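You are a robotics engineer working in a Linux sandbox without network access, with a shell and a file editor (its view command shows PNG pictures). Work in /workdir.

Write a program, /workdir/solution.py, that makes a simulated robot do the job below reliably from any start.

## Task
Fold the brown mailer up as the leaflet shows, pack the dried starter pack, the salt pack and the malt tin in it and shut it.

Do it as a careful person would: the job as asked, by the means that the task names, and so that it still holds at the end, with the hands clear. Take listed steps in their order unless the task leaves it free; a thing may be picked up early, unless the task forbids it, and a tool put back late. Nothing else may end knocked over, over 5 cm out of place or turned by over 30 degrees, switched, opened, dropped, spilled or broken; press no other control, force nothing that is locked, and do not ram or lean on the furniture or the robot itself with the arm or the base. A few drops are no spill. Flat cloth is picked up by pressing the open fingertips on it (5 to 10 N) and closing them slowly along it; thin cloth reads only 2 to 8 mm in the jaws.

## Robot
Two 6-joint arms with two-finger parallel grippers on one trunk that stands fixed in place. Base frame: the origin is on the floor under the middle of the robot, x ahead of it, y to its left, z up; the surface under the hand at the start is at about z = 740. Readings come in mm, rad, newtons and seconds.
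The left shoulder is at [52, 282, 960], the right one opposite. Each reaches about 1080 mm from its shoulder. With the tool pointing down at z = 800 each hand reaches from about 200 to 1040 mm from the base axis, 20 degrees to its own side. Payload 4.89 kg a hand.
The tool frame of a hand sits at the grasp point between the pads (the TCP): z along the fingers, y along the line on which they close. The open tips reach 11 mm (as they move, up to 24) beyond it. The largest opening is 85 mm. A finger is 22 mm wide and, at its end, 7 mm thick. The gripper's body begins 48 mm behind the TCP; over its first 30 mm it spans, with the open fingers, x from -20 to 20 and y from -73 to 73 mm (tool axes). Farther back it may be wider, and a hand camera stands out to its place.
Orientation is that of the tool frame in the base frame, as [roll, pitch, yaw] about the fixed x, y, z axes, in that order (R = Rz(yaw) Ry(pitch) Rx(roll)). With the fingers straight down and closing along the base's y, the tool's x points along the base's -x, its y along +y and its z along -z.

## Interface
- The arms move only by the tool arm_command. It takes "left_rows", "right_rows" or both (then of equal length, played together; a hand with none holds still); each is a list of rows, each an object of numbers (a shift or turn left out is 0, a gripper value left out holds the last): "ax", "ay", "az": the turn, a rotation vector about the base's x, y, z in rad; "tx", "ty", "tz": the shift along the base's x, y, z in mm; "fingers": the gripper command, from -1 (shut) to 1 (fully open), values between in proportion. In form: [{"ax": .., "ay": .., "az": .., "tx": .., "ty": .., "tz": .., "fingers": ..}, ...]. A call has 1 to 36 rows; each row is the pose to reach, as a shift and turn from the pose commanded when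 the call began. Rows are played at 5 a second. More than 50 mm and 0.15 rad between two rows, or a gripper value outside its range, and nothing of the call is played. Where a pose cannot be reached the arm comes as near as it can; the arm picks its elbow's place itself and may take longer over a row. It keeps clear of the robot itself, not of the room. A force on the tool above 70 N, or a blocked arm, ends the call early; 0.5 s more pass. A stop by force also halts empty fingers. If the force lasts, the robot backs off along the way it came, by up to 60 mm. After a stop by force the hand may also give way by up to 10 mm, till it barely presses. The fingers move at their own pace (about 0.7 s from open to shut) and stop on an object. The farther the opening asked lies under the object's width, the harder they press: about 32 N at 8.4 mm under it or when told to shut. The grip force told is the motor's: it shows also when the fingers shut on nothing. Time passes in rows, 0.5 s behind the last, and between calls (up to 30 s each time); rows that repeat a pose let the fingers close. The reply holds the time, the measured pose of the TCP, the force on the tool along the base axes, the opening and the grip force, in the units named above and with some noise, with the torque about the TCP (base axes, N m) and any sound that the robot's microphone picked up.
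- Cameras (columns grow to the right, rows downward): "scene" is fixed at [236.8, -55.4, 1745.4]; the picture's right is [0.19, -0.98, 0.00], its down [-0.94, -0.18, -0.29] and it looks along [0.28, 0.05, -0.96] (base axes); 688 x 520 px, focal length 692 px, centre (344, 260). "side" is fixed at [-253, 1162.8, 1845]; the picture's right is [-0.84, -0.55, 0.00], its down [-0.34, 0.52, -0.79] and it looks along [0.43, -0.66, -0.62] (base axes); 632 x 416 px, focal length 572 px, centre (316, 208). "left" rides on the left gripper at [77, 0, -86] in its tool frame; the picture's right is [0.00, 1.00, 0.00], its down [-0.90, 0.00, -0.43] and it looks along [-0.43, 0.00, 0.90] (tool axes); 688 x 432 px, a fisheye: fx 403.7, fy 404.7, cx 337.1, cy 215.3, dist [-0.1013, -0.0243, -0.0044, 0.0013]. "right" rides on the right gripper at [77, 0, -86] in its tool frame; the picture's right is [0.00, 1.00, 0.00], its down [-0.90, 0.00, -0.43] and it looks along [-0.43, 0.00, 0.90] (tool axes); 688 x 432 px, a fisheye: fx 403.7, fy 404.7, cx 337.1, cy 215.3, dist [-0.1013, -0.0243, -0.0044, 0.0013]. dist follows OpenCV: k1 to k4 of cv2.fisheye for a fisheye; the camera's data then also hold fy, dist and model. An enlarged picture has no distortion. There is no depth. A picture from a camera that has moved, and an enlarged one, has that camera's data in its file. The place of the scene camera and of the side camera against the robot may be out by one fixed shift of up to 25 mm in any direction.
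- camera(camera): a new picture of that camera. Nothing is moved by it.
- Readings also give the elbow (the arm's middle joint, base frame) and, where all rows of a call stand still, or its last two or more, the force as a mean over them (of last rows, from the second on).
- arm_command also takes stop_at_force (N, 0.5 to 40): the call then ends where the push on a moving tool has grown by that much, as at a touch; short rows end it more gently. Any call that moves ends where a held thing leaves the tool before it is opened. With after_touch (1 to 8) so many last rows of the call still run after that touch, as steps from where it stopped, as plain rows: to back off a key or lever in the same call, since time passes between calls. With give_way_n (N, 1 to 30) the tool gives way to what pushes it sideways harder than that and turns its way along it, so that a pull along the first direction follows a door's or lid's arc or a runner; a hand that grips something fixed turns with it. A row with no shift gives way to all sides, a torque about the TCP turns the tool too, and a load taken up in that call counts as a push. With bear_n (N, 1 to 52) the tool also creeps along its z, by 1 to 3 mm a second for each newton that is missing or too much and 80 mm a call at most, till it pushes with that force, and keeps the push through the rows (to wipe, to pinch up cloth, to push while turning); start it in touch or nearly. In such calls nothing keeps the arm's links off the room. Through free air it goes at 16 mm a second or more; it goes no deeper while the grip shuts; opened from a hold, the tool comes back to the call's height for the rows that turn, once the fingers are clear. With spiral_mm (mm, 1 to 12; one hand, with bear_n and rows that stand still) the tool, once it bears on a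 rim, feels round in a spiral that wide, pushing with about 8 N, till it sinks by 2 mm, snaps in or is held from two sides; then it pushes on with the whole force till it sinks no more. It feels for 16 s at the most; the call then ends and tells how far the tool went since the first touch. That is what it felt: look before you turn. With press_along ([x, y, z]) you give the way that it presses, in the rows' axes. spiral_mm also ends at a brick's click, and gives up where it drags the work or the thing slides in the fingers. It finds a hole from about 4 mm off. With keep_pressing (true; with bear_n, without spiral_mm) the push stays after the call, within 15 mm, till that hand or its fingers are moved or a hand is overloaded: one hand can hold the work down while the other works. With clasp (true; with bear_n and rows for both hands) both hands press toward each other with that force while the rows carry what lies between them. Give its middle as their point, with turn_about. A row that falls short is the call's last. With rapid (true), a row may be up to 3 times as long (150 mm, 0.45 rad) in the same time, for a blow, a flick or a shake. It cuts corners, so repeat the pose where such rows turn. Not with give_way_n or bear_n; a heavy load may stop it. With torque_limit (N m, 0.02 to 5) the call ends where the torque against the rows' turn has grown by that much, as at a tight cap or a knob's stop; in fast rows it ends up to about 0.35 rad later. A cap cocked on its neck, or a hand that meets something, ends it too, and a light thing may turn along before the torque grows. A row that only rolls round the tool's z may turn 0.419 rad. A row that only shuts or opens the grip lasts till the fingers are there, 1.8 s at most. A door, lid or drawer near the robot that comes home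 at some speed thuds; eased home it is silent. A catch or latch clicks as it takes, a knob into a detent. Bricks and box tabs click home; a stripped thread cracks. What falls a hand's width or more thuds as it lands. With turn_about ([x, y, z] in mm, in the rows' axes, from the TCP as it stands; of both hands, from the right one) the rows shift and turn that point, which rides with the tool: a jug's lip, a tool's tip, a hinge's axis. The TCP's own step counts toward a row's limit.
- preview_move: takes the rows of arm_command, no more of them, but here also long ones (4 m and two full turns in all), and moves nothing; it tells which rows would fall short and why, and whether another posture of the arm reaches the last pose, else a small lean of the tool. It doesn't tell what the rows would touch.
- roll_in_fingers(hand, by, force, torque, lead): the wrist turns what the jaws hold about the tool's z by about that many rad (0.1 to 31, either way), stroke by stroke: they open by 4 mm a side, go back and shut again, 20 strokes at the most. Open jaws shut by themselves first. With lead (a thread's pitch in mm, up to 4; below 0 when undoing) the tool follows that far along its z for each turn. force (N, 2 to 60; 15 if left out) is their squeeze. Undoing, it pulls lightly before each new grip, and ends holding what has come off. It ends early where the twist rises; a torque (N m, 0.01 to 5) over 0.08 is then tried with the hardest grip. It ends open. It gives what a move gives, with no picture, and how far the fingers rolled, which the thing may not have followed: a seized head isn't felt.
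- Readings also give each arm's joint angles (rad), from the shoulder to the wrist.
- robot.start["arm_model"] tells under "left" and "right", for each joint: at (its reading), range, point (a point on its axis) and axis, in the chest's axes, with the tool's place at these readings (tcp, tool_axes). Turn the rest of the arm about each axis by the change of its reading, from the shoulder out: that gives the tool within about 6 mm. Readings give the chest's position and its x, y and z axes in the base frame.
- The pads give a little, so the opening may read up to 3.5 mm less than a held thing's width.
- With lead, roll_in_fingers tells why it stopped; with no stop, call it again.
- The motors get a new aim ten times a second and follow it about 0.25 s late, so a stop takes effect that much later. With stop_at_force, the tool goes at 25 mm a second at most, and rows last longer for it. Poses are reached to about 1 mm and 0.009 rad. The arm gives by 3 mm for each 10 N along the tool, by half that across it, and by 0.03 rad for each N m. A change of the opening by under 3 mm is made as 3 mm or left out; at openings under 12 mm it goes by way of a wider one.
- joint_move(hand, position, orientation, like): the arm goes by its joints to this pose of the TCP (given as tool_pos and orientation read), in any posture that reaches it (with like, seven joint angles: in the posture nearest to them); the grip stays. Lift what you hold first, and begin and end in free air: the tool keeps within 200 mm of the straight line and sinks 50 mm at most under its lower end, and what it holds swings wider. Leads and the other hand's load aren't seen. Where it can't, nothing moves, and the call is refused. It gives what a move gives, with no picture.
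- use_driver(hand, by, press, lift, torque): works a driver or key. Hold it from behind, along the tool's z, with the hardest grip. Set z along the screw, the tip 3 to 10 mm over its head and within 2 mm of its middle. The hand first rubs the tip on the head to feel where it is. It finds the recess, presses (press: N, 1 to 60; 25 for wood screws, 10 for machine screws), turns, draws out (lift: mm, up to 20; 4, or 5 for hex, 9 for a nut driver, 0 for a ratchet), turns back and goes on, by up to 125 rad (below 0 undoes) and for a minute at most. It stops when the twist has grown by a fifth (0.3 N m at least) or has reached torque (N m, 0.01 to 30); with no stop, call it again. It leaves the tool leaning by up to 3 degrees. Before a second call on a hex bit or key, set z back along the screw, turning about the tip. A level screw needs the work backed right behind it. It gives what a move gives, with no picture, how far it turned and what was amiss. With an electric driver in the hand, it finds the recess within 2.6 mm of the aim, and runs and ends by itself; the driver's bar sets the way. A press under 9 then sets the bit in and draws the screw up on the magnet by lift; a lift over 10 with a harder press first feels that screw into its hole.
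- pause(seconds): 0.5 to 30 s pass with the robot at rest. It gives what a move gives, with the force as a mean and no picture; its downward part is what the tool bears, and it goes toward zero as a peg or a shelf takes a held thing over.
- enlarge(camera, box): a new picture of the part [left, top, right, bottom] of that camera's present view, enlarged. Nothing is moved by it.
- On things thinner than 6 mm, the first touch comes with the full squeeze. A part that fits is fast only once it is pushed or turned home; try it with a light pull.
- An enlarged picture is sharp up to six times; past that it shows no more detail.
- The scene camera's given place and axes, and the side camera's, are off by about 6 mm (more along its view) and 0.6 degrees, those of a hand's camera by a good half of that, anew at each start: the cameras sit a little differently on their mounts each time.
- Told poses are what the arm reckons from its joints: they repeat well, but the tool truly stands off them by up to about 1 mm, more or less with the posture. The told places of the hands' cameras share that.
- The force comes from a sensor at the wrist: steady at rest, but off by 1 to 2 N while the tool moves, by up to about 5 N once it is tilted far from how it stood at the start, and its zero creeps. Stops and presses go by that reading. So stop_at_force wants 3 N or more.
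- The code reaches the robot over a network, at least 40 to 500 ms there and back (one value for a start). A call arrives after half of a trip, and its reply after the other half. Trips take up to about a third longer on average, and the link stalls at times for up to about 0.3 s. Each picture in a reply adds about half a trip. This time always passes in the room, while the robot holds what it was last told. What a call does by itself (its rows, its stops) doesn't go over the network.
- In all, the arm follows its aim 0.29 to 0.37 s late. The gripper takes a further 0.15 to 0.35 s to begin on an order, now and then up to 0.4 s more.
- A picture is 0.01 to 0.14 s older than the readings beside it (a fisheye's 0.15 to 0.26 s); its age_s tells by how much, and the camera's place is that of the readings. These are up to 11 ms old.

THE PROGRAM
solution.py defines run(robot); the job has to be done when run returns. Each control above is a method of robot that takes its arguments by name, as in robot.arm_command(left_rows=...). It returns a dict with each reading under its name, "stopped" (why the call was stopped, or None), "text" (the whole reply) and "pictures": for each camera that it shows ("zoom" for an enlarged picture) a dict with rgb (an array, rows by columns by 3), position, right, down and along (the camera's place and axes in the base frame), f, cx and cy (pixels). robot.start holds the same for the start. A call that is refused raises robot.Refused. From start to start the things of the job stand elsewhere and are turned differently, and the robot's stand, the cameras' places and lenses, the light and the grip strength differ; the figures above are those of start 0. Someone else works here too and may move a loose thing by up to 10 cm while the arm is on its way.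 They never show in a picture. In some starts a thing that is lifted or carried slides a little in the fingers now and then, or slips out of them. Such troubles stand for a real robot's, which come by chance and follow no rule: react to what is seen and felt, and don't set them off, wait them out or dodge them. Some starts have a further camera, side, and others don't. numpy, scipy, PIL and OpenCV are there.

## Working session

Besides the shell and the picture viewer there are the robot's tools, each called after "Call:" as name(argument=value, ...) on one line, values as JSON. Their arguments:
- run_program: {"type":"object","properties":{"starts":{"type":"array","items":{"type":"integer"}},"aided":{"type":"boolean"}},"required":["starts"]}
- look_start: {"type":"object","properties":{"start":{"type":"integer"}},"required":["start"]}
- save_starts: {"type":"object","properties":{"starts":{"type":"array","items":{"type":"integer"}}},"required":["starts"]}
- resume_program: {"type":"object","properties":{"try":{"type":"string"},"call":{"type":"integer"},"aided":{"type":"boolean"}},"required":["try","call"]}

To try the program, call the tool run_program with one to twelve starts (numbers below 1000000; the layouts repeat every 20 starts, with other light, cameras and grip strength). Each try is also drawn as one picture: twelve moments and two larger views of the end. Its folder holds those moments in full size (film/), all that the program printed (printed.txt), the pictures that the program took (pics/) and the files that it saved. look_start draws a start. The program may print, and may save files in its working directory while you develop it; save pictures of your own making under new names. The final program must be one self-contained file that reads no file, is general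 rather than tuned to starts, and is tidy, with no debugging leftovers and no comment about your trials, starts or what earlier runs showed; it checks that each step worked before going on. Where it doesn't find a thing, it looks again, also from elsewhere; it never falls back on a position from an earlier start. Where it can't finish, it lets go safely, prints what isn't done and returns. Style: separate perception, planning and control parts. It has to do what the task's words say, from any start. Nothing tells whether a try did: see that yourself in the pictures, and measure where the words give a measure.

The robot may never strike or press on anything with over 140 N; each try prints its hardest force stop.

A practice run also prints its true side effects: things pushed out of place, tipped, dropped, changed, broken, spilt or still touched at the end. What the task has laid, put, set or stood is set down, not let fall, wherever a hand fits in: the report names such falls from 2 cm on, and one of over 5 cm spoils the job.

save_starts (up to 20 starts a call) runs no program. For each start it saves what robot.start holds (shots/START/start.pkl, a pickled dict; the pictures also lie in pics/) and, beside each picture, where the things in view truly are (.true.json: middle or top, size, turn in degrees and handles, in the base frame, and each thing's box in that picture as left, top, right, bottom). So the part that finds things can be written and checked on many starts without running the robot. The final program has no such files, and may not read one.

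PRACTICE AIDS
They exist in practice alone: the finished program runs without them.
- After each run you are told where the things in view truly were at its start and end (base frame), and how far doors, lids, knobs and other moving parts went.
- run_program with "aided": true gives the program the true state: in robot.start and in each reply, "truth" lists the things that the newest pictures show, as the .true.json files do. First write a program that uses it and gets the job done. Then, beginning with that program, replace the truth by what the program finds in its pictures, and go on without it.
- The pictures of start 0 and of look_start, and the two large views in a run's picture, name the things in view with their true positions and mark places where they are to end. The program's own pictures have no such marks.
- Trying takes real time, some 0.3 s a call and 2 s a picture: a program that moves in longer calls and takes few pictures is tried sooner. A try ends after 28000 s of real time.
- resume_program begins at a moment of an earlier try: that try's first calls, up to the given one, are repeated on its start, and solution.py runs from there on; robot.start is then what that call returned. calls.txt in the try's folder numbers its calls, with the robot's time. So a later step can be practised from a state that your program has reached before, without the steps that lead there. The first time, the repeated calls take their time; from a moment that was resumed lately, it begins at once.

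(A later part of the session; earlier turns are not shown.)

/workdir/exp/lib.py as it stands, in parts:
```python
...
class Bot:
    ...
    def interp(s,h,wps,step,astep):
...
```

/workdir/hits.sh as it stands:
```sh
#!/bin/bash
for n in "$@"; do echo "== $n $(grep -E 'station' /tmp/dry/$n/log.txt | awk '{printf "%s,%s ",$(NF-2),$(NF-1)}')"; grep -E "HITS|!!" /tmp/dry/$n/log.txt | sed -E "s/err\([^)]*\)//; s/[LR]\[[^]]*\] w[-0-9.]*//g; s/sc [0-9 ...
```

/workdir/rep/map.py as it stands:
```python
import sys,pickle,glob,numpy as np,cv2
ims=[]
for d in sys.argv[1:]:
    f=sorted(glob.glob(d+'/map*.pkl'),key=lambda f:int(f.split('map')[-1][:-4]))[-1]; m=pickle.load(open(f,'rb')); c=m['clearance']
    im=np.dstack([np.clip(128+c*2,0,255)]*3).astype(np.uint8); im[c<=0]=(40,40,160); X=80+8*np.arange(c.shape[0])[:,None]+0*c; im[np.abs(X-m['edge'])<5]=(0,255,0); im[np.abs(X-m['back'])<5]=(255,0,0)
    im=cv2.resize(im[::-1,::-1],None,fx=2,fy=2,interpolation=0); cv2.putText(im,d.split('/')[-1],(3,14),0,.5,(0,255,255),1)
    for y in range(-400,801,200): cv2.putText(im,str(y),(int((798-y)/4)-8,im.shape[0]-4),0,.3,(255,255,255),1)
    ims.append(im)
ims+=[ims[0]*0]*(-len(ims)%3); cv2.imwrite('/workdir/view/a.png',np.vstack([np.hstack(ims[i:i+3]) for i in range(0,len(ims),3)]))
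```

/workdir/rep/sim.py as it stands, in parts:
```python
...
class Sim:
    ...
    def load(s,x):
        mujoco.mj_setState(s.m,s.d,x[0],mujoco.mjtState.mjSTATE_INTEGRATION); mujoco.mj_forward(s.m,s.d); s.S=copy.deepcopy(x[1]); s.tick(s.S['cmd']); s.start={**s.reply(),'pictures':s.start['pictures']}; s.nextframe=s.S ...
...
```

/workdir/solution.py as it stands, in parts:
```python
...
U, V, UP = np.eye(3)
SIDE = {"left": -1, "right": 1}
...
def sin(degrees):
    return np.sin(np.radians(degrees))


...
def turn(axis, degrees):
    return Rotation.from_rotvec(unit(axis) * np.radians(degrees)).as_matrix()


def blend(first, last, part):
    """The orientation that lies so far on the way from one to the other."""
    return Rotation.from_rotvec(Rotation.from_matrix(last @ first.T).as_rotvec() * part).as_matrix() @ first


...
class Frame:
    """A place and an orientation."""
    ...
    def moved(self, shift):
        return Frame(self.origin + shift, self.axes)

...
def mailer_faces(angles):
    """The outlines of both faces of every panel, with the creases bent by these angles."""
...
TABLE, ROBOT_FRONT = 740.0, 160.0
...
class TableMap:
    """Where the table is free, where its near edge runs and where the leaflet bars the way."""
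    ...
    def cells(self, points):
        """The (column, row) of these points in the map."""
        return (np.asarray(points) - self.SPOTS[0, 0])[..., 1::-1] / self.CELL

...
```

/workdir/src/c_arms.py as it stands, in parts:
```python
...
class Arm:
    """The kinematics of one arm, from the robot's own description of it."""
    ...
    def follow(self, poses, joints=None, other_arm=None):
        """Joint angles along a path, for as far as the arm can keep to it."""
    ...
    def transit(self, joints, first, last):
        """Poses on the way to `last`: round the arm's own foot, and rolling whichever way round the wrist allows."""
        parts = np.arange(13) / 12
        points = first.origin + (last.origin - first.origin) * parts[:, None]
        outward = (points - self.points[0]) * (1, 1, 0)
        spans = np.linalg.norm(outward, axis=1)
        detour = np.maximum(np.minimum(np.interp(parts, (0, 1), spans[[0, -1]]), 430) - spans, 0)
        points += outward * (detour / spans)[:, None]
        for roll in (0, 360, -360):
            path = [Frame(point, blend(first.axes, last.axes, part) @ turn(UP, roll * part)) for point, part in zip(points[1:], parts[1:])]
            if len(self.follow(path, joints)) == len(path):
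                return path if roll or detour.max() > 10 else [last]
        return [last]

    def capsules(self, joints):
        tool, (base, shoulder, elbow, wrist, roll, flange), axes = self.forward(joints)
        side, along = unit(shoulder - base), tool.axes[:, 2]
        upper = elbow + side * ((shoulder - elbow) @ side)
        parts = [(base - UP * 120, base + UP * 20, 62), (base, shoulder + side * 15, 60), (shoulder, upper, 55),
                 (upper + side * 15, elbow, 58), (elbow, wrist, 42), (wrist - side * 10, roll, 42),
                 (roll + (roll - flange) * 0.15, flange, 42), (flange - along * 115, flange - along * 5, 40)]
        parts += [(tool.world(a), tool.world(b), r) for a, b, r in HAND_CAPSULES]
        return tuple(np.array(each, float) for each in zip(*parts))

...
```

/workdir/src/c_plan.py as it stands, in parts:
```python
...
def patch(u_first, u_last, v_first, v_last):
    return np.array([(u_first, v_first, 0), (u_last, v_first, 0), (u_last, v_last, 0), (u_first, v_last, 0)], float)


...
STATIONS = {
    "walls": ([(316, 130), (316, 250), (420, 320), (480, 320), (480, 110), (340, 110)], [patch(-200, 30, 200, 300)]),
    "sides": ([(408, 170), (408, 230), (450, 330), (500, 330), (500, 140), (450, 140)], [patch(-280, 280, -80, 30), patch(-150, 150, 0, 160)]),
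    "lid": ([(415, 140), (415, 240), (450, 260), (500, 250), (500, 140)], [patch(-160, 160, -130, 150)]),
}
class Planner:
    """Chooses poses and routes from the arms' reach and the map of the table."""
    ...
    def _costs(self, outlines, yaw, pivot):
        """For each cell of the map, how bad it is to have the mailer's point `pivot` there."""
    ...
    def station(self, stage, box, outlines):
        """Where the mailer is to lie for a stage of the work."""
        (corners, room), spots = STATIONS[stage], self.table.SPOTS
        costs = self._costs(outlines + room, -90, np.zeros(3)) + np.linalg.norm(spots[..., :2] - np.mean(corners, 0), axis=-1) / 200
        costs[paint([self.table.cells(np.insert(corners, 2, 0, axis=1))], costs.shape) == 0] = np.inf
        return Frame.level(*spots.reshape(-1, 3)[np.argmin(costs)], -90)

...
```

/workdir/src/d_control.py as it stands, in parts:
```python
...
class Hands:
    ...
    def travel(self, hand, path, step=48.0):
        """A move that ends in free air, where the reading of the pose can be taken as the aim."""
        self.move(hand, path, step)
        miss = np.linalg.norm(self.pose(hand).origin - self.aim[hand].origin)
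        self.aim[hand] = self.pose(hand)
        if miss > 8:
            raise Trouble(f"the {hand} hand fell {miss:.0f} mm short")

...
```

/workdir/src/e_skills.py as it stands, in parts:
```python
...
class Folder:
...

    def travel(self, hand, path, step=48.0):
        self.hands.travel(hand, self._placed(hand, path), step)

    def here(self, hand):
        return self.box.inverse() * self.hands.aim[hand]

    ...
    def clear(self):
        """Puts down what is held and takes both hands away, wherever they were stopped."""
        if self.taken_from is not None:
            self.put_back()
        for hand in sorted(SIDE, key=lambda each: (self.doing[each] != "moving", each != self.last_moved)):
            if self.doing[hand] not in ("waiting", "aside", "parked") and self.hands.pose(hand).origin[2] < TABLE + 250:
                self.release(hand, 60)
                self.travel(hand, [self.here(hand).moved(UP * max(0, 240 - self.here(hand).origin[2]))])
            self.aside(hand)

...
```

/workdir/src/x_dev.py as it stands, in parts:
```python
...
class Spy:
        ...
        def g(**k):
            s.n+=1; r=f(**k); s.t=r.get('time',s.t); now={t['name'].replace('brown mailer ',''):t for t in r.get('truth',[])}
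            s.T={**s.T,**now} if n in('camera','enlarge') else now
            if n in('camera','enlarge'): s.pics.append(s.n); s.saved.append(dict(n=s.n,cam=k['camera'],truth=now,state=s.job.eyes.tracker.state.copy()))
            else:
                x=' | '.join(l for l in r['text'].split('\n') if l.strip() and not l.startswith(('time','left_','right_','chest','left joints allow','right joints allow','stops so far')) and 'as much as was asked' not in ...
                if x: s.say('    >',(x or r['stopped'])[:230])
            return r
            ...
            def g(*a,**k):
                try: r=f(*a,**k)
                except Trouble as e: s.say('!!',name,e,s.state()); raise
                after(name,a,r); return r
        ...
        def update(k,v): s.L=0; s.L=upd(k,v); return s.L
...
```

```bash
cd /workdir && python3 - <<'E'
p='/workdir/src/c_arms.py'; s=open(p).read()
old=s[s.index("        detour = np.maximum(np.minimum(np.interp"):s.index("    def capsules(self")]
new='''        for roll, bulge in product((0, 360, -360), (0, 90)):
            wanted = np.interp(parts, (0, 1), spans[[0, -1]]) + bulge * sin(180 * parts)
            detour = np.maximum(np.minimum(wanted, 430) - spans, 0)
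            path = [Frame(point, blend(first.axes, last.axes, part) @ turn(UP, roll * part))
                    for point, part in zip(points + outward * (detour / spans)[:, None], parts)][1:]
            if len(self.follow(path, joints)) == len(path):
                return path if roll or detour.max() > 10 else [last]
        return [last]

'''
s=s.replace(old,new); open(p,'w').write(s)
p='/workdir/src/c_plan.py'; s=open(p).read()
s=s.replace("[patch(-200, 30, 200, 300)]),","[patch(-220, 30, 200, 300)]),")
s=s.replace("[patch(-280, 280, -80, 30), patch(-150, 150, 0, 160)]),","\n              [patch(-245, 245, -100, 130), patch(-300, 300, -55, 5), patch(-380, 380, -40, -10), patch(-150, 150, 0, 160)]),").replace("(450, 140)], \n","(450, 140)],\n")
s=s.replace("""        costs = self._costs(outlines + room, -90, np.zeros(3)) + np.linalg.norm(spots[..., :2] - np.mean(corners, 0), axis=-1) / 200
""","""        costs = np.linalg.norm(spots[..., :2] - np.mean(corners, 0), axis=-1) / 200
        costs += 2 * self._costs(outlines, -90, np.zeros(3)) + sum(self._costs([each], -90, np.zeros(3)) for each in room)
""")
open(p,'w').write(s)
p='/workdir/src/d_control.py'; s=open(p).read()
s=s.replace("def travel(self, hand, path, step=48.0):","def travel(self, hand, path, step=48.0, within=8.0):").replace("if miss > 8:","if miss > within:")
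open(p,'w').write(s)
p='/workdir/src/e_skills.py'; s=open(p).read()
s=s.replace("""                self.travel(hand, [self.here(hand).moved(UP * max(0, 240 - self.here(hand).origin[2]))])
""","""                here = self.hands.aim[hand]
                self.hands.travel(hand, [here.moved(UP * max(0, TABLE + 240 - here.origin[2]))], within=120)
""")
open(p,'w').write(s)
E
./mk src/x_dev.py; cat > /tmp/g5.py <<'E'
import pickle,numpy as np,sys,glob
exec(open('/workdir/solution.py').read().split('# ---------------- development')[0])
st=pickle.load(open('/workdir/shots/18/start.pkl','rb')); arms={h:Arm(st,h) for h in SIDE}; P=Planner(arms)
for n in range(20):
    T=TableMap.__new__(TableMap); vars(T).update(pickle.load(open(sorted(glob.glob(f'/tmp/dry/{n}/map*.pkl'))[-1],'rb'))); P.table=T; o=[]
    for stage,a in(('walls',{0:58}),('sides',{0:85,1:75})):
        ang=np.zeros(16)
        for k,v in a.items(): ang[k]=v
        sh=mailer_faces(ang)[::2]; g=P.station(stage,None,sh); c=tuple(np.round(T.cells(g.origin)[::-1]).astype(int))
        o+=[g.origin[:2].round().astype(int).tolist(),[round(24-np.sqrt(50*P._costs(x,-90,np.zeros(3))[c])) for x in [sh]+[[r] for r in STATIONS[stage][1]]]]
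    print(n,*o)
E
./r /tmp/g5.py
```

```text
0 [320, 206] [24, 24] [456, 294] [24, 24, 24, 24, 24]
1 [392, 206] [24, 24] [456, 222] [24, 24, 24, 24, 24]
2 [344, 254] [24, 24] [464, 326] [24, 24, 8, -8, 24]
3 [408, 310] [24, 24] [504, 334] [24, 24, -24, -11, 24]
4 [376, 206] [24, 24] [432, 246] [24, 24, 24, 24, 24]
5 [392, 246] [24, 24] [448, 278] [24, 24, 24, 24, 24]
6 [424, 310] [16, 8] [464, 334] [24, 8, 24, 8, 24]
7 [328, 206] [24, 24] [456, 310] [24, 24, 24, 24, 24]
8 [416, 206] [24, 24] [456, 230] [24, 24, 24, 24, 24]
9 [352, 270] [24, 24] [488, 294] [24, 24, 24, 24, 24]
10 [328, 214] [24, 24] [448, 222] [24, 24, 24, 24, 24]
11 [408, 230] [24, 24] [448, 294] [24, 24, 23, 16, 24]
12 [384, 254] [24, 24] [480, 326] [24, 24, 24, 24, 24]
13 [336, 206] [24, 24] [432, 286] [24, 24, 24, 24, 24]
14 [440, 110] [18, 16] [504, 222] [24, -8, 24, 24, 24]
15 [392, 206] [24, 24] [448, 222] [24, 24, 24, 24, 24]
16 [320, 238] [24, 24] [504, 334] [24, 24, 11, 24, 24]
17 [328, 238] [24, 24] [480, 334] [24, 24, 24, 11, 16]
18 [320, 206] [24, 24] [448, 254] [24, 24, 24, 24, 24]
19 [328, 206] [24, 24] [456, 286] [24, 24, 24, 24, 24]
```

```bash
cd /workdir && sed -i 's/patch(-300, 300, -55, 5), patch(-380, 380, -40, -10)/patch(-290, 290, -36, -16), patch(-380, 380, -40, -10)/' src/c_plan.py && ./mk src/x_dev.py && python3 rep/map.py /tmp/dry/14 /tmp/dry/6 /tmp/dry/3 && ./r /tmp/g5.py | sed -n '3,4p;7p;15p'
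```

```text
2 [344, 254] [24, 24] [472, 326] [24, 24, 24, 8, 24]
3 [408, 310] [24, 24] [504, 334] [24, 24, 8, -11, 24]
6 [424, 310] [16, 8] [464, 326] [24, 8, 24, 8, 24]
14 [440, 110] [18, 16] [504, 222] [24, -8, 24, 24, 24]
```

View /workdir/view/a.png

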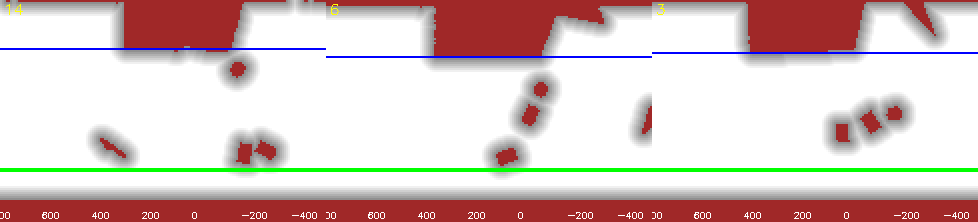

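Call:
run_program(starts=[22,39,36,23,58], aided=true)

```text
start 22: the program ran to its end; ended at 156 s after 60 calls; force stops 0; side effects: none; picture: runs/027_start22/film.png
truly, at the start (base frame, mm): brown mailer middle [294.0, 229.0, 741.0], turned -82.0 degrees; dried starter pack middle [270.0, -150.0, 748.0], turned 84.0 degrees; brown mailer inside top [298.0, 230.0, 743.0], turned -82.0 degrees; salt pack middle [517.0, 30.0, 748.0], turned -13.0 degrees; malt tin middle [402.0, -20.0, 748.0], turned 114.0 degrees; brown mailer left lid wing middle [440.0, 356.0, 741.0], turned to 0.0 degrees (shut 90.0, open 0.0); lid disc middle [490.0, -260.0, 750.0], turned -90.0 degrees; brown mailer tuck flap middle [531.0, 264.0, 741.0], turned to -0.0 degrees (shut 90.0, open 0.0); jar seal middle [395.0, -250.0, 745.0], turned -90.0 degrees; brown mailer left back ear middle [358.0, 352.0, 741.0], turned to 0.0 degrees (shut 90.0, open 0.0); brown mailer lid middle [455.0, 253.0, 741.0], turned to -0.0 degrees (shut 90.0, open 0.0); leaflet middle [704.0, -390.0, 873.0], turned -90.0 degrees; raisin jar middle [425.0, -390.0, 799.0], turned -90.0 degrees; brown mailer left inner wall middle [267.0, 418.0, 741.0], turned to -0.0 degrees (shut 90.0, open 0.0); brown mailer left wall top middle [271.0, 385.0, 741.0], turned to -0.0 degrees (shut 90.0, open 0.0); brown mailer back wall middle [376.0, 241.0, 741.0], turned to -0.0 degrees (shut 90.0, open 0.0)
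truly, at the end (base frame, mm): brown mailer middle [296.0, 230.0, 742.0], turned -82.0 degrees; dried starter pack middle [270.0, -150.0, 748.0], turned 84.0 degrees; brown mailer inside top [300.0, 230.0, 743.0], turned -82.0 degrees; salt pack middle [517.0, 30.0, 748.0], turned -13.0 degrees; malt tin middle [402.0, -20.0, 748.0], turned 114.0 degrees; airlock block middle [490.0, -520.0, 750.0], turned -90.0 degrees; yellow t-shirt middle [442.0, 789.0, 766.0], its own corners (two of the hem, then the upper outer ends) [[460.0, 781.0, 741.0], [426.0, 840.0, 741.0], [404.0, 876.0, 745.0], [508.0, 716.0, 741.0]], the middle of its top edge [442.0, 904.0, 741.0], 24% lying open; raisin jar middle [425.0, -390.0, 799.0], turned -90.0 degrees; airlock bell middle [305.0, -440.0, 755.0], turned -90.0 degrees; mill deck middle [440.0, -943.0, 758.0], turned -90.0 degrees; deck rest middle [440.0, -943.0, 746.0], turned -90.0 degrees; notched side panel middle [564.0, -952.0, 783.0], turned -90.0 degrees; plain back panel middle [600.0, -952.0, 783.0], turned -90.0 degrees; leaflet middle [704.0, -390.0, 873.0], turned -90.0 degrees; notched side panel middle [636.0, -952.0, 783.0], turned -90.0 degrees; bored bung middle [305.0, -345.0, 749.0], turned -90.0 degrees
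truly, parts that move: brown mailer left lid wing turns from 90 (shut) to 0 (open) degrees: 0 at the start, 0 to 0 on the way, -0 at the end; brown mailer tuck flap turns from 90 (shut) to 0 (open) degrees: -0 at the start, -0 to -0 on the way, -0 at the end; brown mailer left back ear turns from 90 (shut) to 0 (open) degrees: 0 at the start, 0 to 0.1 on the way, 0.1 at the end; brown mailer lid turns from 90 (shut) to 0 (open) degrees: -0 at the start, -0 to -0 on the way, -0 at the end; brown mailer left inner wall turns from 90 (shut) to 0 (open) degrees: -0 at the start, -0 to -0 on the way, -0 at the end; brown mailer left wall top turns from 90 (shut) to 0 (open) degrees: -0 at the start, -0 to -0 on the way, -0 at the end; brown mailer back wall turns from 90 (shut) to 0 (open) degrees: -0 at the start, -0 to 0.1 on the way, 0 at the end; brown mailer right inner wall turns from 90 (shut) to 0 (open) degrees: -0 at the start, -0 to -0 on the way, -0 at the end
raising the front and back walls: the right hand fell 50 mm short
raising the front and back walls: the right hand fell 49 mm short
raising the front and back walls: the right hand fell 48 mm short
Stopped: the right hand fell 48 mm short. Not done: raising the front and back walls; folding in the ears; raising the outer side walls; locking the side walls; packing the three things; folding the lid's flap and wings; shutting the lid.

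start 39: the program ran to its end; ended at 145 s after 60 calls; force stops 0; side effects: none; picture: runs/027_start39/film.png
truly, at the start (base frame, mm): brown mailer middle [297.0, 175.0, 741.0], turned -90.0 degrees; dried starter pack middle [323.0, -165.0, 748.0], turned 4.0 degrees; brown mailer inside top [301.0, 175.0, 743.0], turned -90.0 degrees; salt pack middle [487.0, -152.0, 748.0], turned -68.0 degrees; malt tin middle [515.0, -10.0, 748.0], turned 152.0 degrees; leaflet middle [704.0, -390.0, 873.0], turned -90.0 degrees; lid disc middle [490.0, -260.0, 750.0], turned -90.0 degrees; brown mailer left lid wing middle [459.0, 280.0, 741.0], turned to 0.0 degrees (shut 90.0, open 0.0); leaflet middle [743.0, 99.0, 873.0], turned -96.0 degrees; brown mailer tuck flap middle [536.0, 176.0, 741.0], turned to -0.0 degrees (shut 90.0, open 0.0); raisin jar middle [425.0, -390.0, 799.0], turned -90.0 degrees; brown mailer lid middle [460.0, 175.0, 741.0], turned to -0.0 degrees (shut 90.0, open 0.0); brown mailer left back ear middle [377.0, 288.0, 741.0], turned to 0.0 degrees (shut 90.0, open 0.0); jar seal middle [395.0, -250.0, 745.0], turned -90.0 degrees; brown mailer back wall middle [379.0, 175.0, 741.0], turned to -0.0 degrees (shut 90.0, open 0.0); brown mailer right lid wing middle [460.0, 71.0, 741.0], turned to 0.0 degrees (shut 90.0, open 0.0)
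truly, at the end (base frame, mm): brown mailer middle [299.0, 175.0, 742.0], turned -90.0 degrees; dried starter pack middle [323.0, -165.0, 748.0], turned 4.0 degrees; brown mailer inside top [303.0, 175.0, 743.0], turned -90.0 degrees; salt pack middle [487.0, -152.0, 748.0], turned -68.0 degrees; malt tin middle [515.0, -10.0, 748.0], turned 152.0 degrees; airlock block middle [490.0, -520.0, 750.0], turned -90.0 degrees; yellow t-shirt middle [442.0, 789.0, 766.0], its own corners (two of the hem, then the upper outer ends) [[460.0, 781.0, 741.0], [426.0, 840.0, 741.0], [404.0, 876.0, 745.0], [508.0, 716.0, 741.0]], the middle of its top edge [442.0, 904.0, 741.0], 24% lying open; raisin jar middle [425.0, -390.0, 799.0], turned -90.0 degrees; airlock bell middle [305.0, -440.0, 755.0], turned -90.0 degrees; mill deck middle [440.0, -943.0, 758.0], turned -90.0 degrees; deck rest middle [440.0, -943.0, 746.0], turned -90.0 degrees; notched side panel middle [564.0, -952.0, 783.0], turned -90.0 degrees; plain back panel middle [600.0, -952.0, 783.0], turned -90.0 degrees; leaflet middle [704.0, -390.0, 873.0], turned -90.0 degrees; notched side panel middle [636.0, -952.0, 783.0], turned -90.0 degrees; bored bung middle [305.0, -345.0, 749.0], turned -90.0 degrees
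truly, parts that move: brown mailer left lid wing turns from 90 (shut) to 0 (open) degrees: 0 at the start, 0 to 0 on the way, 0 at the end; brown mailer tuck flap turns from 90 (shut) to 0 (open) degrees: -0 at the start, -0 to -0 on the way, -0 at the end; brown mailer lid turns from 90 (shut) to 0 (open) degrees: -0 at the start, -0 to -0 on the way, -0 at the end; brown mailer left back ear turns from 90 (shut) to 0 (open) degrees: 0 at the start, 0 to 0.1 on the way, 0.1 at the end; brown mailer back wall turns from 90 (shut) to 0 (open) degrees: -0 at the start, -0 to 0.1 on the way, 0 at the end; brown mailer right lid wing turns from 90 (shut) to 0 (open) degrees: 0 at the start, 0 to 0 on the way, -0 at the end; brown mailer left outer wall turns from 90 (shut) to 0 (open) degrees: -0 at the start, -0 to 0.1 on the way, 0.1 at the end; brown mailer left wall top turns from 90 (shut) to 0 (open) degrees: -0 at the start, -0 to -0 on the way, -0 at the end
raising the front and back walls: the right hand fell 51 mm short
raising the front and back walls: the right hand fell 52 mm short
raising the front and back walls: the right hand fell 51 mm short
Stopped: the right hand fell 51 mm short. Not done: raising the front and back walls; folding in the ears; raising the outer side walls; locking the side walls; packing the three things; folding the lid's flap and wings; shutting the lid.

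start 36: the program ran to its end; ended at 814 s after 393 calls; force stops 0; side effects: none; picture: runs/027_start36/film.png
truly, at the start (base frame, mm): brown mailer middle [468.0, 216.0, 741.0], turned 32.0 degrees; dried starter pack middle [516.0, -213.0, 748.0], turned -66.0 degrees; brown mailer inside top [466.0, 220.0, 743.0], turned 32.0 degrees; salt pack middle [412.0, 3.0, 748.0], turned -110.0 degrees; malt tin middle [625.0, 36.0, 748.0], turned 170.0 degrees; brown mailer right back ear middle [519.0, 345.0, 741.0], turned to 0.0 degrees (shut 90.0, open 0.0); brown mailer right wall top middle [601.0, 301.0, 741.0], turned to -0.0 degrees (shut 90.0, open 0.0); brown mailer right outer wall middle [572.0, 283.0, 741.0], turned to -0.0 degrees (shut 90.0, open 0.0); brown mailer right inner wall middle [629.0, 318.0, 741.0], turned to -0.0 degrees (shut 90.0, open 0.0); lid disc middle [540.0, -310.0, 750.0], turned -90.0 degrees; brown mailer right lid wing middle [469.0, 409.0, 741.0], turned to 0.0 degrees (shut 90.0, open 0.0); jar seal middle [445.0, -300.0, 745.0], turned -90.0 degrees; brown mailer right front ear middle [606.0, 208.0, 741.0], turned to -0.0 degrees (shut 90.0, open 0.0); brown mailer back wall middle [424.0, 286.0, 741.0], turned to -0.0 degrees (shut 90.0, open 0.0); brown mailer lid middle [381.0, 353.0, 741.0], turned to -0.0 degrees (shut 90.0, open 0.0); brown mailer front wall middle [511.0, 147.0, 741.0], turned to 0.0 degrees (shut 90.0, open 0.0)
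truly, at the end (base frame, mm): brown mailer middle [417.0, 204.0, 741.0], turned 0.0 degrees; dried starter pack middle [363.0, 202.0, 751.0], turned 88.0 degrees; brown mailer inside top [417.0, 208.0, 743.0], turned 0.0 degrees; salt pack middle [422.0, 208.0, 751.0], turned -90.0 degrees; malt tin middle [467.0, 229.0, 751.0], turned -97.0 degrees; airlock block middle [540.0, -570.0, 750.0], turned -90.0 degrees; raisin jar middle [475.0, -440.0, 799.0], turned -90.0 degrees; airlock bell middle [355.0, -490.0, 755.0], turned -90.0 degrees; bored bung middle [355.0, -395.0, 749.0], turned -90.0 degrees; yellow t-shirt middle [492.0, 739.0, 765.0], its own corners (two of the hem, then the upper outer ends) [[510.0, 731.0, 741.0], [476.0, 790.0, 741.0], [454.0, 826.0, 745.0], [558.0, 666.0, 741.0]], the middle of its top edge [491.0, 854.0, 741.0], 24% lying open; mill deck middle [490.0, -993.0, 758.0], turned -90.0 degrees; leaflet middle [754.0, -440.0, 873.0], turned -90.0 degrees; deck rest middle [490.0, -993.0, 746.0], turned -90.0 degrees
truly, parts that move: brown mailer right back ear turns from 90 (shut) to 0 (open) degrees: 0 at the start, -3.7 to 150.6 on the way, 89.5 at the end; brown mailer right wall top turns from 90 (shut) to 0 (open) degrees: -0 at the start, -0.6 to 97.7 on the way, 85.8 at the end; brown mailer right outer wall turns from 90 (shut) to 0 (open) degrees: -0 at the start, -0 to 90.4 on the way, 89.6 at the end; brown mailer right inner wall turns from 90 (shut) to 0 (open) degrees: -0 at the start, -0 to 109.2 on the way, 93.5 at the end; brown mailer right lid wing turns from 90 (shut) to 0 (open) degrees: 0 at the start, 0 to 159.7 on the way, 91.1 at the end; brown mailer right front ear turns from 90 (shut) to 0 (open) degrees: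 -0 at the start, -12.7 to 157.3 on the way, 89.4 at the end; brown mailer back wall turns from 90 (shut) to 0 (open) degrees: -0 at the start, -0.1 to 91.3 on the way, 91 at the end; brown mailer lid turns from 90 (shut) to 0 (open) degrees: -0 at the start, -2.4 to 90.7 on the way, 90.7 at the end
packing the three things: the thing slipped out of the fingers
The mailer is folded, packed and shut.

start 23: the program ran to its end; ended at 773 s after 378 calls; force stops 0; side effects: none; picture: runs/027_start23/film.png
truly, at the start (base frame, mm): brown mailer middle [460.0, 281.0, 741.0], turned 1.0 degrees; dried starter pack middle [476.0, -79.0, 748.0], turned 37.0 degrees; brown mailer inside top [460.0, 285.0, 743.0], turned 1.0 degrees; salt pack middle [432.0, 39.0, 748.0], turned -177.0 degrees; malt tin middle [509.0, -169.0, 748.0], turned 22.0 degrees; brown mailer right lid wing middle [563.0, 444.0, 741.0], turned to 0.0 degrees (shut 90.0, open 0.0); brown mailer right back ear middle [572.0, 362.0, 741.0], turned to 0.0 degrees (shut 90.0, open 0.0); lid disc middle [590.0, -260.0, 750.0], turned -90.0 degrees; jar seal middle [495.0, -250.0, 745.0], turned -90.0 degrees; brown mailer right inner wall middle [651.0, 283.0, 741.0], turned to -0.0 degrees (shut 90.0, open 0.0); brown mailer right wall top middle [618.0, 282.0, 741.0], turned to -0.0 degrees (shut 90.0, open 0.0); brown mailer lid middle [458.0, 443.0, 741.0], turned to -0.0 degrees (shut 90.0, open 0.0); brown mailer right outer wall middle [584.0, 282.0, 741.0], turned to -0.0 degrees (shut 90.0, open 0.0); brown mailer tuck flap middle [458.0, 520.0, 741.0], turned to -0.0 degrees (shut 90.0, open 0.0); brown mailer back wall middle [459.0, 363.0, 741.0], turned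 to -0.0 degrees (shut 90.0, open 0.0); stoneware weight middle [405.0, -260.0, 752.0], turned -90.0 degrees
truly, at the end (base frame, mm): brown mailer middle [415.0, 125.0, 741.0], turned 4.0 degrees; dried starter pack middle [366.0, 136.0, 751.0], turned 94.0 degrees; brown mailer inside top [414.0, 129.0, 743.0], turned 4.0 degrees; salt pack middle [419.0, 143.0, 751.0], turned -86.0 degrees; malt tin middle [466.0, 156.0, 751.0], turned 119.0 degrees; airlock bell middle [405.0, -440.0, 755.0], turned -90.0 degrees; airlock block middle [590.0, -520.0, 750.0], turned -90.0 degrees; raisin jar middle [525.0, -390.0, 799.0], turned -90.0 degrees; mill deck middle [540.0, -943.0, 758.0], turned -90.0 degrees; deck rest middle [540.0, -943.0, 746.0], turned -90.0 degrees; bored bung middle [405.0, -345.0, 749.0], turned -90.0 degrees; yellow t-shirt middle [542.0, 789.0, 765.0], its own corners (two of the hem, then the upper outer ends) [[560.0, 781.0, 741.0], [526.0, 840.0, 741.0], [504.0, 876.0, 745.0], [608.0, 716.0, 741.0]], the middle of its top edge [541.0, 904.0, 741.0], 24% lying open
truly, parts that move: brown mailer right lid wing turns from 90 (shut) to 0 (open) degrees: 0 at the start, 0 to 157.3 on the way, 89.6 at the end; brown mailer right back ear turns from 90 (shut) to 0 (open) degrees: 0 at the start, -4.2 to 147.5 on the way, 89.5 at the end; brown mailer right inner wall turns from 90 (shut) to 0 (open) degrees: -0 at the start, -0 to 110.2 on the way, 96 at the end; brown mailer right wall top turns from 90 (shut) to 0 (open) degrees: -0 at the start, -0.5 to 99.3 on the way, 83.3 at the end; brown mailer lid turns from 90 (shut) to 0 (open) degrees: -0 at the start, -2.5 to 77 on the way, 35.5 at the end; brown mailer right outer wall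 turns from 90 (shut) to 0 (open) degrees: -0 at the start, -0 to 90.4 on the way, 89.6 at the end; brown mailer tuck flap turns from 90 (shut) to 0 (open) degrees: -0 at the start, -0.5 to 48.4 on the way, 33 at the end; brown mailer back wall turns from 90 (shut) to 0 (open) degrees: -0 at the start, -0.1 to 91.3 on the way, 90.4 at the end
raising the front and back walls: the right hand did not get hold of the card
shutting the lid: the flap did not go in
shutting the lid: the flap lies outside the front wall
shutting the lid: the flap lies outside the front wall
Stopped: the flap lies outside the front wall. Not done: shutting the lid.

start 58: the program ran to its end; ended at 612 s after 280 calls; force stops 0; side effects: none; picture: runs/027_start58/film.png
truly, at the start (base frame, mm): brown mailer middle [449.0, 197.0, 741.0], turned 132.0 degrees; dried starter pack middle [245.0, -171.0, 748.0], turned 161.0 degrees; brown mailer inside top [446.0, 195.0, 743.0], turned 132.0 degrees; salt pack middle [328.0, -99.0, 748.0], turned -178.0 degrees; malt tin middle [502.0, -42.0, 748.0], turned 90.0 degrees; leaflet middle [744.0, 222.0, 873.0], turned -88.0 degrees; leaflet middle [704.0, -390.0, 873.0], turned -90.0 degrees; lid disc middle [490.0, -260.0, 750.0], turned -90.0 degrees; jar seal middle [395.0, -250.0, 745.0], turned -90.0 degrees; raisin jar middle [425.0, -390.0, 799.0], turned -90.0 degrees; brown mailer left front ear middle [584.0, 168.0, 741.0], turned to -0.0 degrees (shut 90.0, open 0.0); brown mailer front wall middle [510.0, 252.0, 741.0], turned to 0.0 degrees (shut 90.0, open 0.0); brown mailer left inner wall middle [577.0, 55.0, 741.0], turned to -0.0 degrees (shut 90.0, open 0.0); brown mailer left wall top middle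 [555.0, 80.0, 741.0], turned to -0.0 degrees (shut 90.0, open 0.0); brown mailer left outer wall middle [532.0, 105.0, 741.0], turned to -0.0 degrees (shut 90.0, open 0.0); brown mailer right front ear middle [434.0, 335.0, 741.0], turned to -0.0 degrees (shut 90.0, open 0.0)
truly, at the end (base frame, mm): brown mailer middle [460.0, 255.0, 741.0], turned -90.0 degrees; dried starter pack middle [245.0, -171.0, 748.0], turned 161.0 degrees; brown mailer inside top [464.0, 255.0, 743.0], turned -90.0 degrees; salt pack middle [328.0, -99.0, 748.0], turned -178.0 degrees; malt tin middle [502.0, -42.0, 748.0], turned 90.0 degrees; airlock block middle [490.0, -520.0, 750.0], turned -90.0 degrees; yellow t-shirt middle [442.0, 789.0, 766.0], its own corners (two of the hem, then the upper outer ends) [[460.0, 781.0, 741.0], [426.0, 840.0, 741.0], [404.0, 876.0, 745.0], [508.0, 716.0, 741.0]], the middle of its top edge [442.0, 904.0, 741.0], 24% lying open; raisin jar middle [452.0, -389.0, 799.0], turned -105.0 degrees; airlock bell middle [305.0, -440.0, 755.0], turned -90.0 degrees; mill deck middle [440.0, -943.0, 758.0], turned -90.0 degrees; deck rest middle [440.0, -943.0, 746.0], turned -90.0 degrees; notched side panel middle [564.0, -952.0, 783.0], turned -90.0 degrees; plain back panel middle [600.0, -952.0, 783.0], turned -90.0 degrees; leaflet middle [704.0, -390.0, 873.0], turned -90.0 degrees; notched side panel middle [636.0, -952.0, 783.0], turned -90.0 degrees; bored bung middle [305.0, -345.0, 749.0], turned -90.0 degrees
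truly, parts that move: brown mailer left front ear turns from 90 (shut) to 0 (open) degrees: -0 at the start, -13.3 to 158.3 on the way, 90 at the end; brown mailer front wall turns from 90 (shut) to 0 (open) degrees: 0 at the start, 0 to 142.8 on the way, 85.5 at the end; brown mailer left inner wall turns from 90 (shut) to 0 (open) degrees: -0 at the start, -0 to 8.2 on the way, 1.4 at the end; brown mailer left wall top turns from 90 (shut) to 0 (open) degrees: -0 at the start, -0 to 9.4 on the way, 1.3 at the end; brown mailer left outer wall turns from 90 (shut) to 0 (open) degrees: -0 at the start, -0 to 90.4 on the way, 90.4 at the end; brown mailer right front ear turns from 90 (shut) to 0 (open) degrees: -0 at the start, -13.3 to 156.6 on the way, 89.3 at the end; brown mailer left back ear turns from 90 (shut) to 0 (open) degrees: 0 at the start, -1.1 to 149.9 on the way, 85.6 at the end; brown mailer left lid wing turns from 90 (shut) to 0 (open) degrees: 0 at the start, 0 to 0 on the way, 0 at the end
raising the front and back walls: the right hand did not get hold of the card
raising the front and back walls: the left hand did not get hold of the card
raising the outer side walls: the right hand was stopped: stopped in row 4 (right hand): the arm was blocked (forearm on something outside); the commanded pose is now the measured one
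raising the outer side walls: it did not come out as it should
raising the outer side walls: it did not come out as it should
raising the outer side walls: it did not come out as it should
Stopped: it did not come out as it should. Not done: raising the outer side walls; locking the side walls; packing the three things; folding the lid's flap and wings; shutting the lid.
```

```bash
cd /workdir && L(){ cut -c1-230 runs/027_start$1/log.txt | sed -E 's/sc [0-9.,]*$//'; }; L 22 | head -12; echo; L 39 | sed -n '3,8p'; echo; L 58 | head -90
```

```text
  21 t 47 map edge 185 back 672 {'malt': ['402 -18 -90'], 'drie': ['265 -145 -15', '515 30 -105'], 'salt': ['518 30 -105']} 
  21 t 47 gauged 294 230 -82 err(-1.3 -0.1 0.4) [[9.5, 6.5, -8.3, -0.1, 0.0, 0.2], [0.5, 0.5, -0.4, -0.2, -0.1, -0.2], [0.5, 1.6, -2.1, -0.3, 0.2, -0.2]] 
  21 t 47 plan right 60 [ 1.7 -4.7 -8.7] 
  24 t 58   hold_down left err(-1.2 -0.3 0.2) L[-4.5 -3.3 37.7] w0.0  
  25 t 58 look 293 230 -82 L1540 err(-1.0 -0.5 0.2) 
  27 t 68     > right hand out of reach, approached as far as the arm can: row 3 (row 3: the arm would meet the robot's body; short by 25.0 mm and 0.0 rad) 
  27 t 68 !! prise_front_wall the right hand fell 50 mm short err(-1.0 -0.5 0.2) L[-3.8 -3.2 38.5] w0.0 
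  34 t 85 look 294 230 -82 L1840 err(-1.1 -0.8 0.5) 
  34 t 85 plan right 60 [ 1.7 -4.7 -8.7] 
  37 t 94   hold_down left err(-0.9 -0.8 0.0) L[-4.4 -3.9 41.7] w0.0  
  38 t 94 look 294 230 -82 L1520 err(-1.1 -0.7 0.0) 
  40 t103     > right hand out of reach, approached as far as the arm can: row 3 (row 3: the arm would meet the robot's body; short by 24.0 mm and 0.0 rad) 

  21 t 45 plan right 60 [ 1.7 -4.7 -8.7] 
  24 t 54   hold_down left err(0.1 0.6 -0.1) L[-2.5 -2.6 37.7] w0.0  
  25 t 54 look 297 174 -90 L1270 err(0.3 -0.1 -0.0) 
  27 t 62     > right hand out of reach, approached as far as the arm can: row 3 (row 3: the arm would meet the robot's body; short by 26.0 mm and 0.0 rad) 
  27 t 62 !! prise_front_wall the right hand fell 51 mm short err(0.3 -0.1 -0.0) L[-3.  -2.4 35.1] w0.0 
  34 t 80 look 298 174 -90 L1570 err(0.8 0.4 0.2) 

  21 t 47 map edge 188 back 656 {'malt': ['502 -45 -90'], 'drie': ['245 -175 -115'], 'salt': ['328 -102 -90']} 
  21 t 47 gauged 450 196 132 err(-0.9 -0.1 -0.4) [[-9.2, -19.1, 11.8, -0.0, 0.1, 0.1], [-2.7, 0.1, -5.5, -0.0, -0.3, 0.3], [2.2, -2.2, -5.8, -0.0, 0.1, -0.2]] 
  21 t 47 plan left -60 [-1.7 -4.7 -8.7] 
  25 t 58   hold_down right err(-1.1 1.3 -0.1) R[-2.9 12.2 35.1] w0.0  
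  26 t 58 look 450 196 132 L1345 err(-1.3 1.3 -0.2) 
  35 t 82   prise_front_wall left err(-0.9 1.5 0.3) fw=57 R[-1.9  9.8 33.7] w0.0  
  42 t 98 look 449 196 131 L1885 err(-1.2 1.7 0.1) 
  45 t 98 map edge 188 back 656 {'malt': ['500 -45 -90'], 'drie': ['245 -172 -110'], 'salt': ['328 -102 -90']} 
  45 t 98 station walls 336 150 -90 
  45 t 98 plan slide right 16 of 16 336 150 -90 
  48 t110 !! slide the right hand did not get hold of the card err(-2.3 -5.3 0.2) fw=69 R[-1.1  3.3 10.7] w8.0 
  53 t120 look 443 192 131 L1865 err(-1.4 1.2 -0.5) 
  56 t120 map edge 188 back 656 {'malt': ['500 -45 -90'], 'drie': ['245 -172 -110'], 'salt': ['328 -100 -85']} 
  56 t120 station walls 344 262 -90 
  56 t120 plan slide left 43 of 44 346 242 -80 
  59 t135 !! slide the left hand did not get hold of the card err(-0.5 -4.9 -0.3) L[-0.9  4.7 11.6] w7.7 
  64 t148 look 440 189 130 L1890 err(-1.1 1.1 -0.1) 
  67 t148 map edge 188 back 656 {'malt': ['500 -45 -90'], 'drie': ['245 -172 -110'], 'salt': ['328 -100 -85']} 
  67 t148 station walls 320 206 -90 
  67 t148 plan slide right 14 of 14 320 206 -90 
  71 t169   carry right err(-0.2 -4.9 0.7) fw=83 R[ 0.   3.3 11.9] w3.2  
  73 t172   slide right err(-0.9 -2.1 0.0) fw=57  
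  77 t180 look 322 204 -90 L1790 err(0.6 -0.3 -0.4) 
  82 t195   hold_front right err(0.3 -5.4 0.1) fw=85 R[ 3.9  2.5 15.4] w3.5  
  85 t221   fold_front_wall  err(-0.4 2.6 -0.4) fw=90 R[ 4.4 -4.  16.6] w3.2  
  87 t221 look 319 203 -90 L2640 err(0.8 -0.1 -0.3) 
  87 t221   hold_front right err(0.8 -0.1 -0.3) R[ 4.4 -4.  16.6] w3.2  
  91 t231   scoop left err(-0.0 -4.9 0.8) tilt6 fw=93 R[ 4.1 -0.5 16.6] w3.2  
  97 t240   hold_down right err(-0.3 -5.3 1.7) fw=85 bw=7 lid=5 R[ 7.8 -1.4 23.5] w0.0  
 103 t253   hold_down right err(-2.2 -2.8 1.8) lid=1 bw=38 R[ 4.3 -1.7 21.4] w73.3  
 110 t289   fold_back_wall  err(-2.0 -2.9 1.9)  
 113 t289 look 321 200 -92 L3710 err(0.6 -0.5 -0.1) 
 113 t289 station sides 456 254 -90 
 116 t289 look 322 201 -92 L3655 err(0.6 -0.3 -0.1) 
 121 t301   hold_front right err(0.3 -0.2 -0.2) fw=88 bw=78 R[ 0.7 -0.4  6.1] w2.9  
 123 t301 look 321 200 -93 L2620 err(0.7 -0.4 -0.4) 
 125 t308   carry right err(0.1 -0.9 0.0) R[ 0.2 -1.7  5.4] w2.9  
 128 t311 look 458 254 -90 L1565 err(0.5 0.4 -0.3) 
 132 t326   fold_ear left err(0.5 -0.3 -0.3) lbe=86 bw=73 R[ 0.4 -1.4  5.6] w2.9  
 136 t338   fold_ear left err(0.3 0.4 -0.3) lfe=90 R[ 1.7 -0.2  6.2] w2.9  
 139 t341 look 457 254 -90 L1595 err(0.5 0.2 -0.1) 
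 145 t347 look 457 253 -90 L3265 err(0.6 0.4 -0.0) 
 149 t357   hold_front left err(0.7 0.5 -0.0) L[ 1.4 -4.   6.8] w2.9  
 151 t357 look 457 253 -90 L2060 err(0.7 -0.0 -0.2) 
 155 t371   fold_ear right err(0.5 -0.3 -0.2) rbe=83 L[ 0.6 -4.3  7.6] w2.9  
 159 t382   fold_ear right err(0.5 -0.9 0.0) rfe=90 L[-0.8 -2.6  5.9] w2.9  
 162 t385 look 458 253 -90 L1820 err(0.4 0.0 0.0) 
 165 t393     > the right forearm leant on something, up to 46 N | stopped in row 4 (right hand): the arm was blocked (forearm on something outside); the commanded pose is now the measured one 
 166 t394 !! scoop the right hand was stopped: stopped in row 4 (right hand): the arm was blocked (forearm on something outside); the commanded pose is now the measured one err(1.1 0.6 -0.2) L[ 1.1 -3.5  3.9] w2.9 
 166 t394 !! raise_side the right hand was stopped: stopped in row 4 (right hand): the arm was blocked (forearm on something outside); the commanded pose is now the measured one err(1.1 0.6 -0.2) L[ 1.1 -3.5  3.9] w2.9 
 174 t411 look 458 253 -90 L1255 err(0.6 0.7 -0.1) 
 179 t420 look 458 254 -90 L3410 err(0.4 0.6 -0.1) 
 186 t434   hold_front left err(0.7 -0.2 0.1) L[ 1.4 -2.7  3.7] w2.9  
 188 t434 look 458 254 -90 L1840 err(0.4 0.3 -0.0) 
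 191 t442     > the right forearm leant on something, up to 14 N 
 192 t443   scoop right err(0.2 0.3 -0.2) riw=5 rwt=6 row=11 L[ 0.2 -3.3  5.5] w2.9  
 195 t453   raise_side right err(0.2 -0.2 -0.0) riw=1 L[ 0.7 -3.2  6.1] w2.9  
 197 t453 look 458 254 -90 L1450 err(0.4 0.1 -0.1) 
 203 t460 look 458 254 -90 L2825 err(0.2 0.5 -0.3) rwt=1 row=44 
 208 t470   hold_front right err(-0.1 -0.7 0.1) R[0.1 0.2 4.5] w2.9  
 210 t470 look 459 254 -91 L1655 err(0.1 0.2 -0.2) 
 214 t480   scoop left err(0.9 -0.0 -0.3) liw=5 lwt=6 low=11 R[0.4 0.9 5.1] w2.9  
 217 t490   raise_side left err(0.5 0.2 -0.2) liw=1 R[ 1.6 -0.5  4.4] w2.9  
 219 t490 look 460 254 -91 L835 err(0.2 0.6 -0.4) 
 225 t504 look 459 254 -91 L1155 err(0.2 0.1 -0.5) 
 230 t514 look 459 254 -91 L2825 err(0.4 0.4 -0.1) lwt=1 low=44 
 237 t526   hold_front right err(1.1 0.1 -0.3) R[ 1.6 -1.1  9.2] w2.9  
 239 t526 look 460 254 -91 L1220 err(0.4 0.3 -0.5) 
 243 t535   scoop left err(0.8 -0.6 -0.3) R[0.3 0.5 7. ] w2.9  
 246 t545   raise_side left err(0.8 -0.2 -0.4) R[-0.1  0.2  6.2] w2.9  
 248 t545 look 460 255 -91 L825 err(-0.0 0.5 -0.3) 
 254 t560 look 460 255 -90 L1170 err(0.2 -0.1 -0.4) 
 259 t569 look 460 255 -90 L2620 err(0.4 0.3 -0.2) low=47 
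 263 t578   hold_front right err(0.3 0.4 -0.2) R[ 0.8 -0.6  4.7] w2.9  
 265 t578 look 460 255 -90 L1100 err(0.2 -0.1 -0.3) 
 269 t588   scoop left err(0.2 -0.6 -0.3) R[-1.3  0.5  3.8] w2.9  
 272 t598   raise_side left err(-0.1 -0.6 -0.3) R[-0.8  0.5  4.5] w2.9  
 274 t598 look 460 254 -91 L840 err(0.4 -0.0 -0.4) 
 280 t611 look 460 254 -91 L1170 err(0.7 0.1 -0.5) 
 280 t611 end err(0.7 0.1 -0.5) 
```

```bash
cd /workdir && cat rep/st.py; python3 rep/st.py runs/027_start58 195 282 | cut -c1-200; ls runs/027_start58/pics | tail -30 | tr '\n' ' '; cat sheet.py
```

```text
import sys,pickle,numpy as np
exec(open('/workdir/solution.py').read().split('def run(robot)')[0])
S=pickle.load(open(sys.argv[1]+'/saved.pkl','rb')); a,b=map(int,sys.argv[2:4]); sh=lambda n:''.join(w[0] for w in n.split()) if ' ' in n else n
for s in S:
    if a<=s['n']<=b: print(s['n'],s['cam'],' '.join('%s=%.0f'%(sh(k),v) for k,v in zip(CREASES,s['state'][6:22])))
196 scene front=89 back=71 lid=3 flap=1 lbe=86 lfe=90 lw=0 lo=1 lt=1 li=1 rbe=87 rfe=89 rw=1 ro=45 rt=1 ri=1
197 right front=89 back=71 lid=3 flap=1 lbe=86 lfe=90 lw=0 lo=1 lt=1 li=1 rbe=87 rfe=89 rw=1 ro=45 rt=1 ri=1
201 scene front=89 back=71 lid=3 flap=1 lbe=86 lfe=91 lw=0 lo=1 lt=1 li=1 rbe=87 rfe=89 rw=1 ro=44 rt=1 ri=1
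202 left front=89 back=71 lid=3 flap=1 lbe=86 lfe=91 lw=0 lo=1 lt=1 li=1 rbe=87 rfe=89 rw=1 ro=44 rt=1 ri=1
203 right front=89 back=71 lid=3 flap=1 lbe=86 lfe=91 lw=0 lo=1 lt=1 li=1 rbe=87 rfe=89 rw=1 ro=44 rt=1 ri=1
209 scene front=88 back=71 lid=3 flap=1 lbe=87 lfe=91 lw=0 lo=1 lt=1 li=1 rbe=87 rfe=89 rw=1 ro=43 rt=1 ri=2
210 left front=88 back=71 lid=3 flap=1 lbe=87 lfe=91 lw=0 lo=1 lt=1 li=1 rbe=87 rfe=89 rw=1 ro=43 rt=1 ri=2
218 scene front=87 back=70 lid=3 flap=1 lbe=87 lfe=91 lw=0 lo=45 lt=1 li=1 rbe=87 rfe=89 rw=1 ro=43 rt=1 ri=2
219 left front=87 back=70 lid=3 flap=1 lbe=87 lfe=91 lw=0 lo=45 lt=1 li=1 rbe=87 rfe=89 rw=1 ro=43 rt=1 ri=2
225 scene front=86 back=71 lid=3 flap=1 lbe=87 lfe=91 lw=1 lo=17 lt=1 li=1 rbe=87 rfe=89 rw=1 ro=43 rt=2 ri=2
228 scene front=86 back=70 lid=3 flap=1 lbe=86 lfe=91 lw=1 lo=44 lt=1 li=1 rbe=87 rfe=89 rw=1 ro=43 rt=2 ri=2
229 left front=86 back=70 lid=3 flap=1 lbe=86 lfe=91 lw=1 lo=44 lt=1 li=1 rbe=87 rfe=89 rw=1 ro=43 rt=2 ri=2
230 right front=86 back=70 lid=3 flap=1 lbe=86 lfe=91 lw=1 lo=44 lt=1 li=1 rbe=87 rfe=89 rw=1 ro=43 rt=2 ri=2
238 scene front=88 back=70 lid=3 flap=1 lbe=86 lfe=91 lw=1 lo=44 lt=1 li=1 rbe=87 rfe=89 rw=1 ro=43 rt=2 ri=2
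239 left front=88 back=70 lid=3 flap=1 lbe=86 lfe=91 lw=1 lo=44 lt=1 li=1 rbe=87 rfe=89 rw=1 ro=43 rt=2 ri=2
247 scene front=87 back=70 lid=3 flap=1 lbe=86 lfe=91 lw=1 lo=45 lt=1 li=1 rbe=87 rfe=89 rw=1 ro=43 rt=2 ri=2
248 left front=87 back=70 lid=3 flap=1 lbe=86 lfe=91 lw=1 lo=45 lt=1 li=1 rbe=87 rfe=89 rw=1 ro=43 rt=2 ri=2
254 scene front=86 back=70 lid=3 flap=1 lbe=86 lfe=91 lw=1 lo=18 lt=1 li=1 rbe=87 rfe=89 rw=0 ro=43 rt=2 ri=2
257 scene front=86 back=70 lid=3 flap=1 lbe=86 lfe=91 lw=1 lo=46 lt=1 li=1 rbe=87 rfe=89 rw=1 ro=43 rt=2 ri=2
258 left front=86 back=70 lid=3 flap=1 lbe=86 lfe=91 lw=1 lo=46 lt=1 li=1 rbe=87 rfe=89 rw=1 ro=43 rt=2 ri=2
259 right front=86 back=70 lid=3 flap=1 lbe=86 lfe=91 lw=1 lo=46 lt=1 li=1 rbe=87 rfe=89 rw=1 ro=43 rt=2 ri=2
264 scene front=88 back=70 lid=3 flap=1 lbe=86 lfe=91 lw=1 lo=45 lt=2 li=2 rbe=86 rfe=89 rw=1 ro=42 rt=2 ri=2
265 left front=88 back=70 lid=3 flap=1 lbe=86 lfe=91 lw=1 lo=45 lt=2 li=2 rbe=86 rfe=89 rw=1 ro=42 rt=2 ri=2
273 scene front=87 back=70 lid=3 flap=1 lbe=86 lfe=91 lw=1 lo=45 lt=2 li=2 rbe=86 rfe=89 rw=1 ro=43 rt=2 ri=2
274 left front=87 back=70 lid=3 flap=1 lbe=86 lfe=91 lw=1 lo=45 lt=2 li=2 rbe=86 rfe=89 rw=1 ro=43 rt=2 ri=2
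280 scene front=87 back=69 lid=3 flap=1 lbe=86 lfe=91 lw=1 lo=19 lt=2 li=2 rbe=86 rfe=89 rw=1 ro=42 rt=2 ri=2
267_left.json 267_left.png 268_right.json 268_right.png 277_zoom.json 277_zoom.png 278_left.json 278_left.png 287_zoom.json 287_zoom.png 288_left.json 288_left.png 294_zoom.json 294_zoom.png 297_zoom.json 297_zoom.png 298_left.json 298_left.png 299_right.json 299_right.png 305_zoom.json 305_zoom.png 306_left.json 306_left.png 314_zoom.json 314_zoom.png 315_left.json 315_left.png 322_zoom.json 322_zoom.png import sys,cv2,numpy as np
def sheet(files,out,cols=3,scale=1.0,labels=None):
    ims=[cv2.imread(f) if isinstance(f,str) else f for f in files]
    ims=[cv2.resize(i,None,fx=scale,fy=scale,interpolation=cv2.INTER_AREA if scale<1 else cv2.INTER_CUBIC) for i in ims]
    h=max(i.shape[0] for i in ims); w=max(i.shape[1] for i in ims)
    rows=(len(ims)+cols-1)//cols
    S=np.zeros((rows*h,cols*w,3),np.uint8)
    for k,i in enumerate(ims):
        r,c=divmod(k,cols); S[r*h:r*h+i.shape[0],c*w:c*w+i.shape[1]]=i
        l=labels[k] if labels else (files[k].split('/')[-1][:-4] if isinstance(files[k],str) else str(k))
        cv2.putText(S,l,(c*w+4,r*h+16),0,0.55,(0,0,0),3);cv2.putText(S,l,(c*w+4,r*h+16),0,0.55,(0,255,255),1)
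    cv2.imwrite(out,S)
if __name__=='__main__':
    sheet(sys.argv[4:],sys.argv[1],int(sys.argv[2]),float(sys.argv[3]))
```

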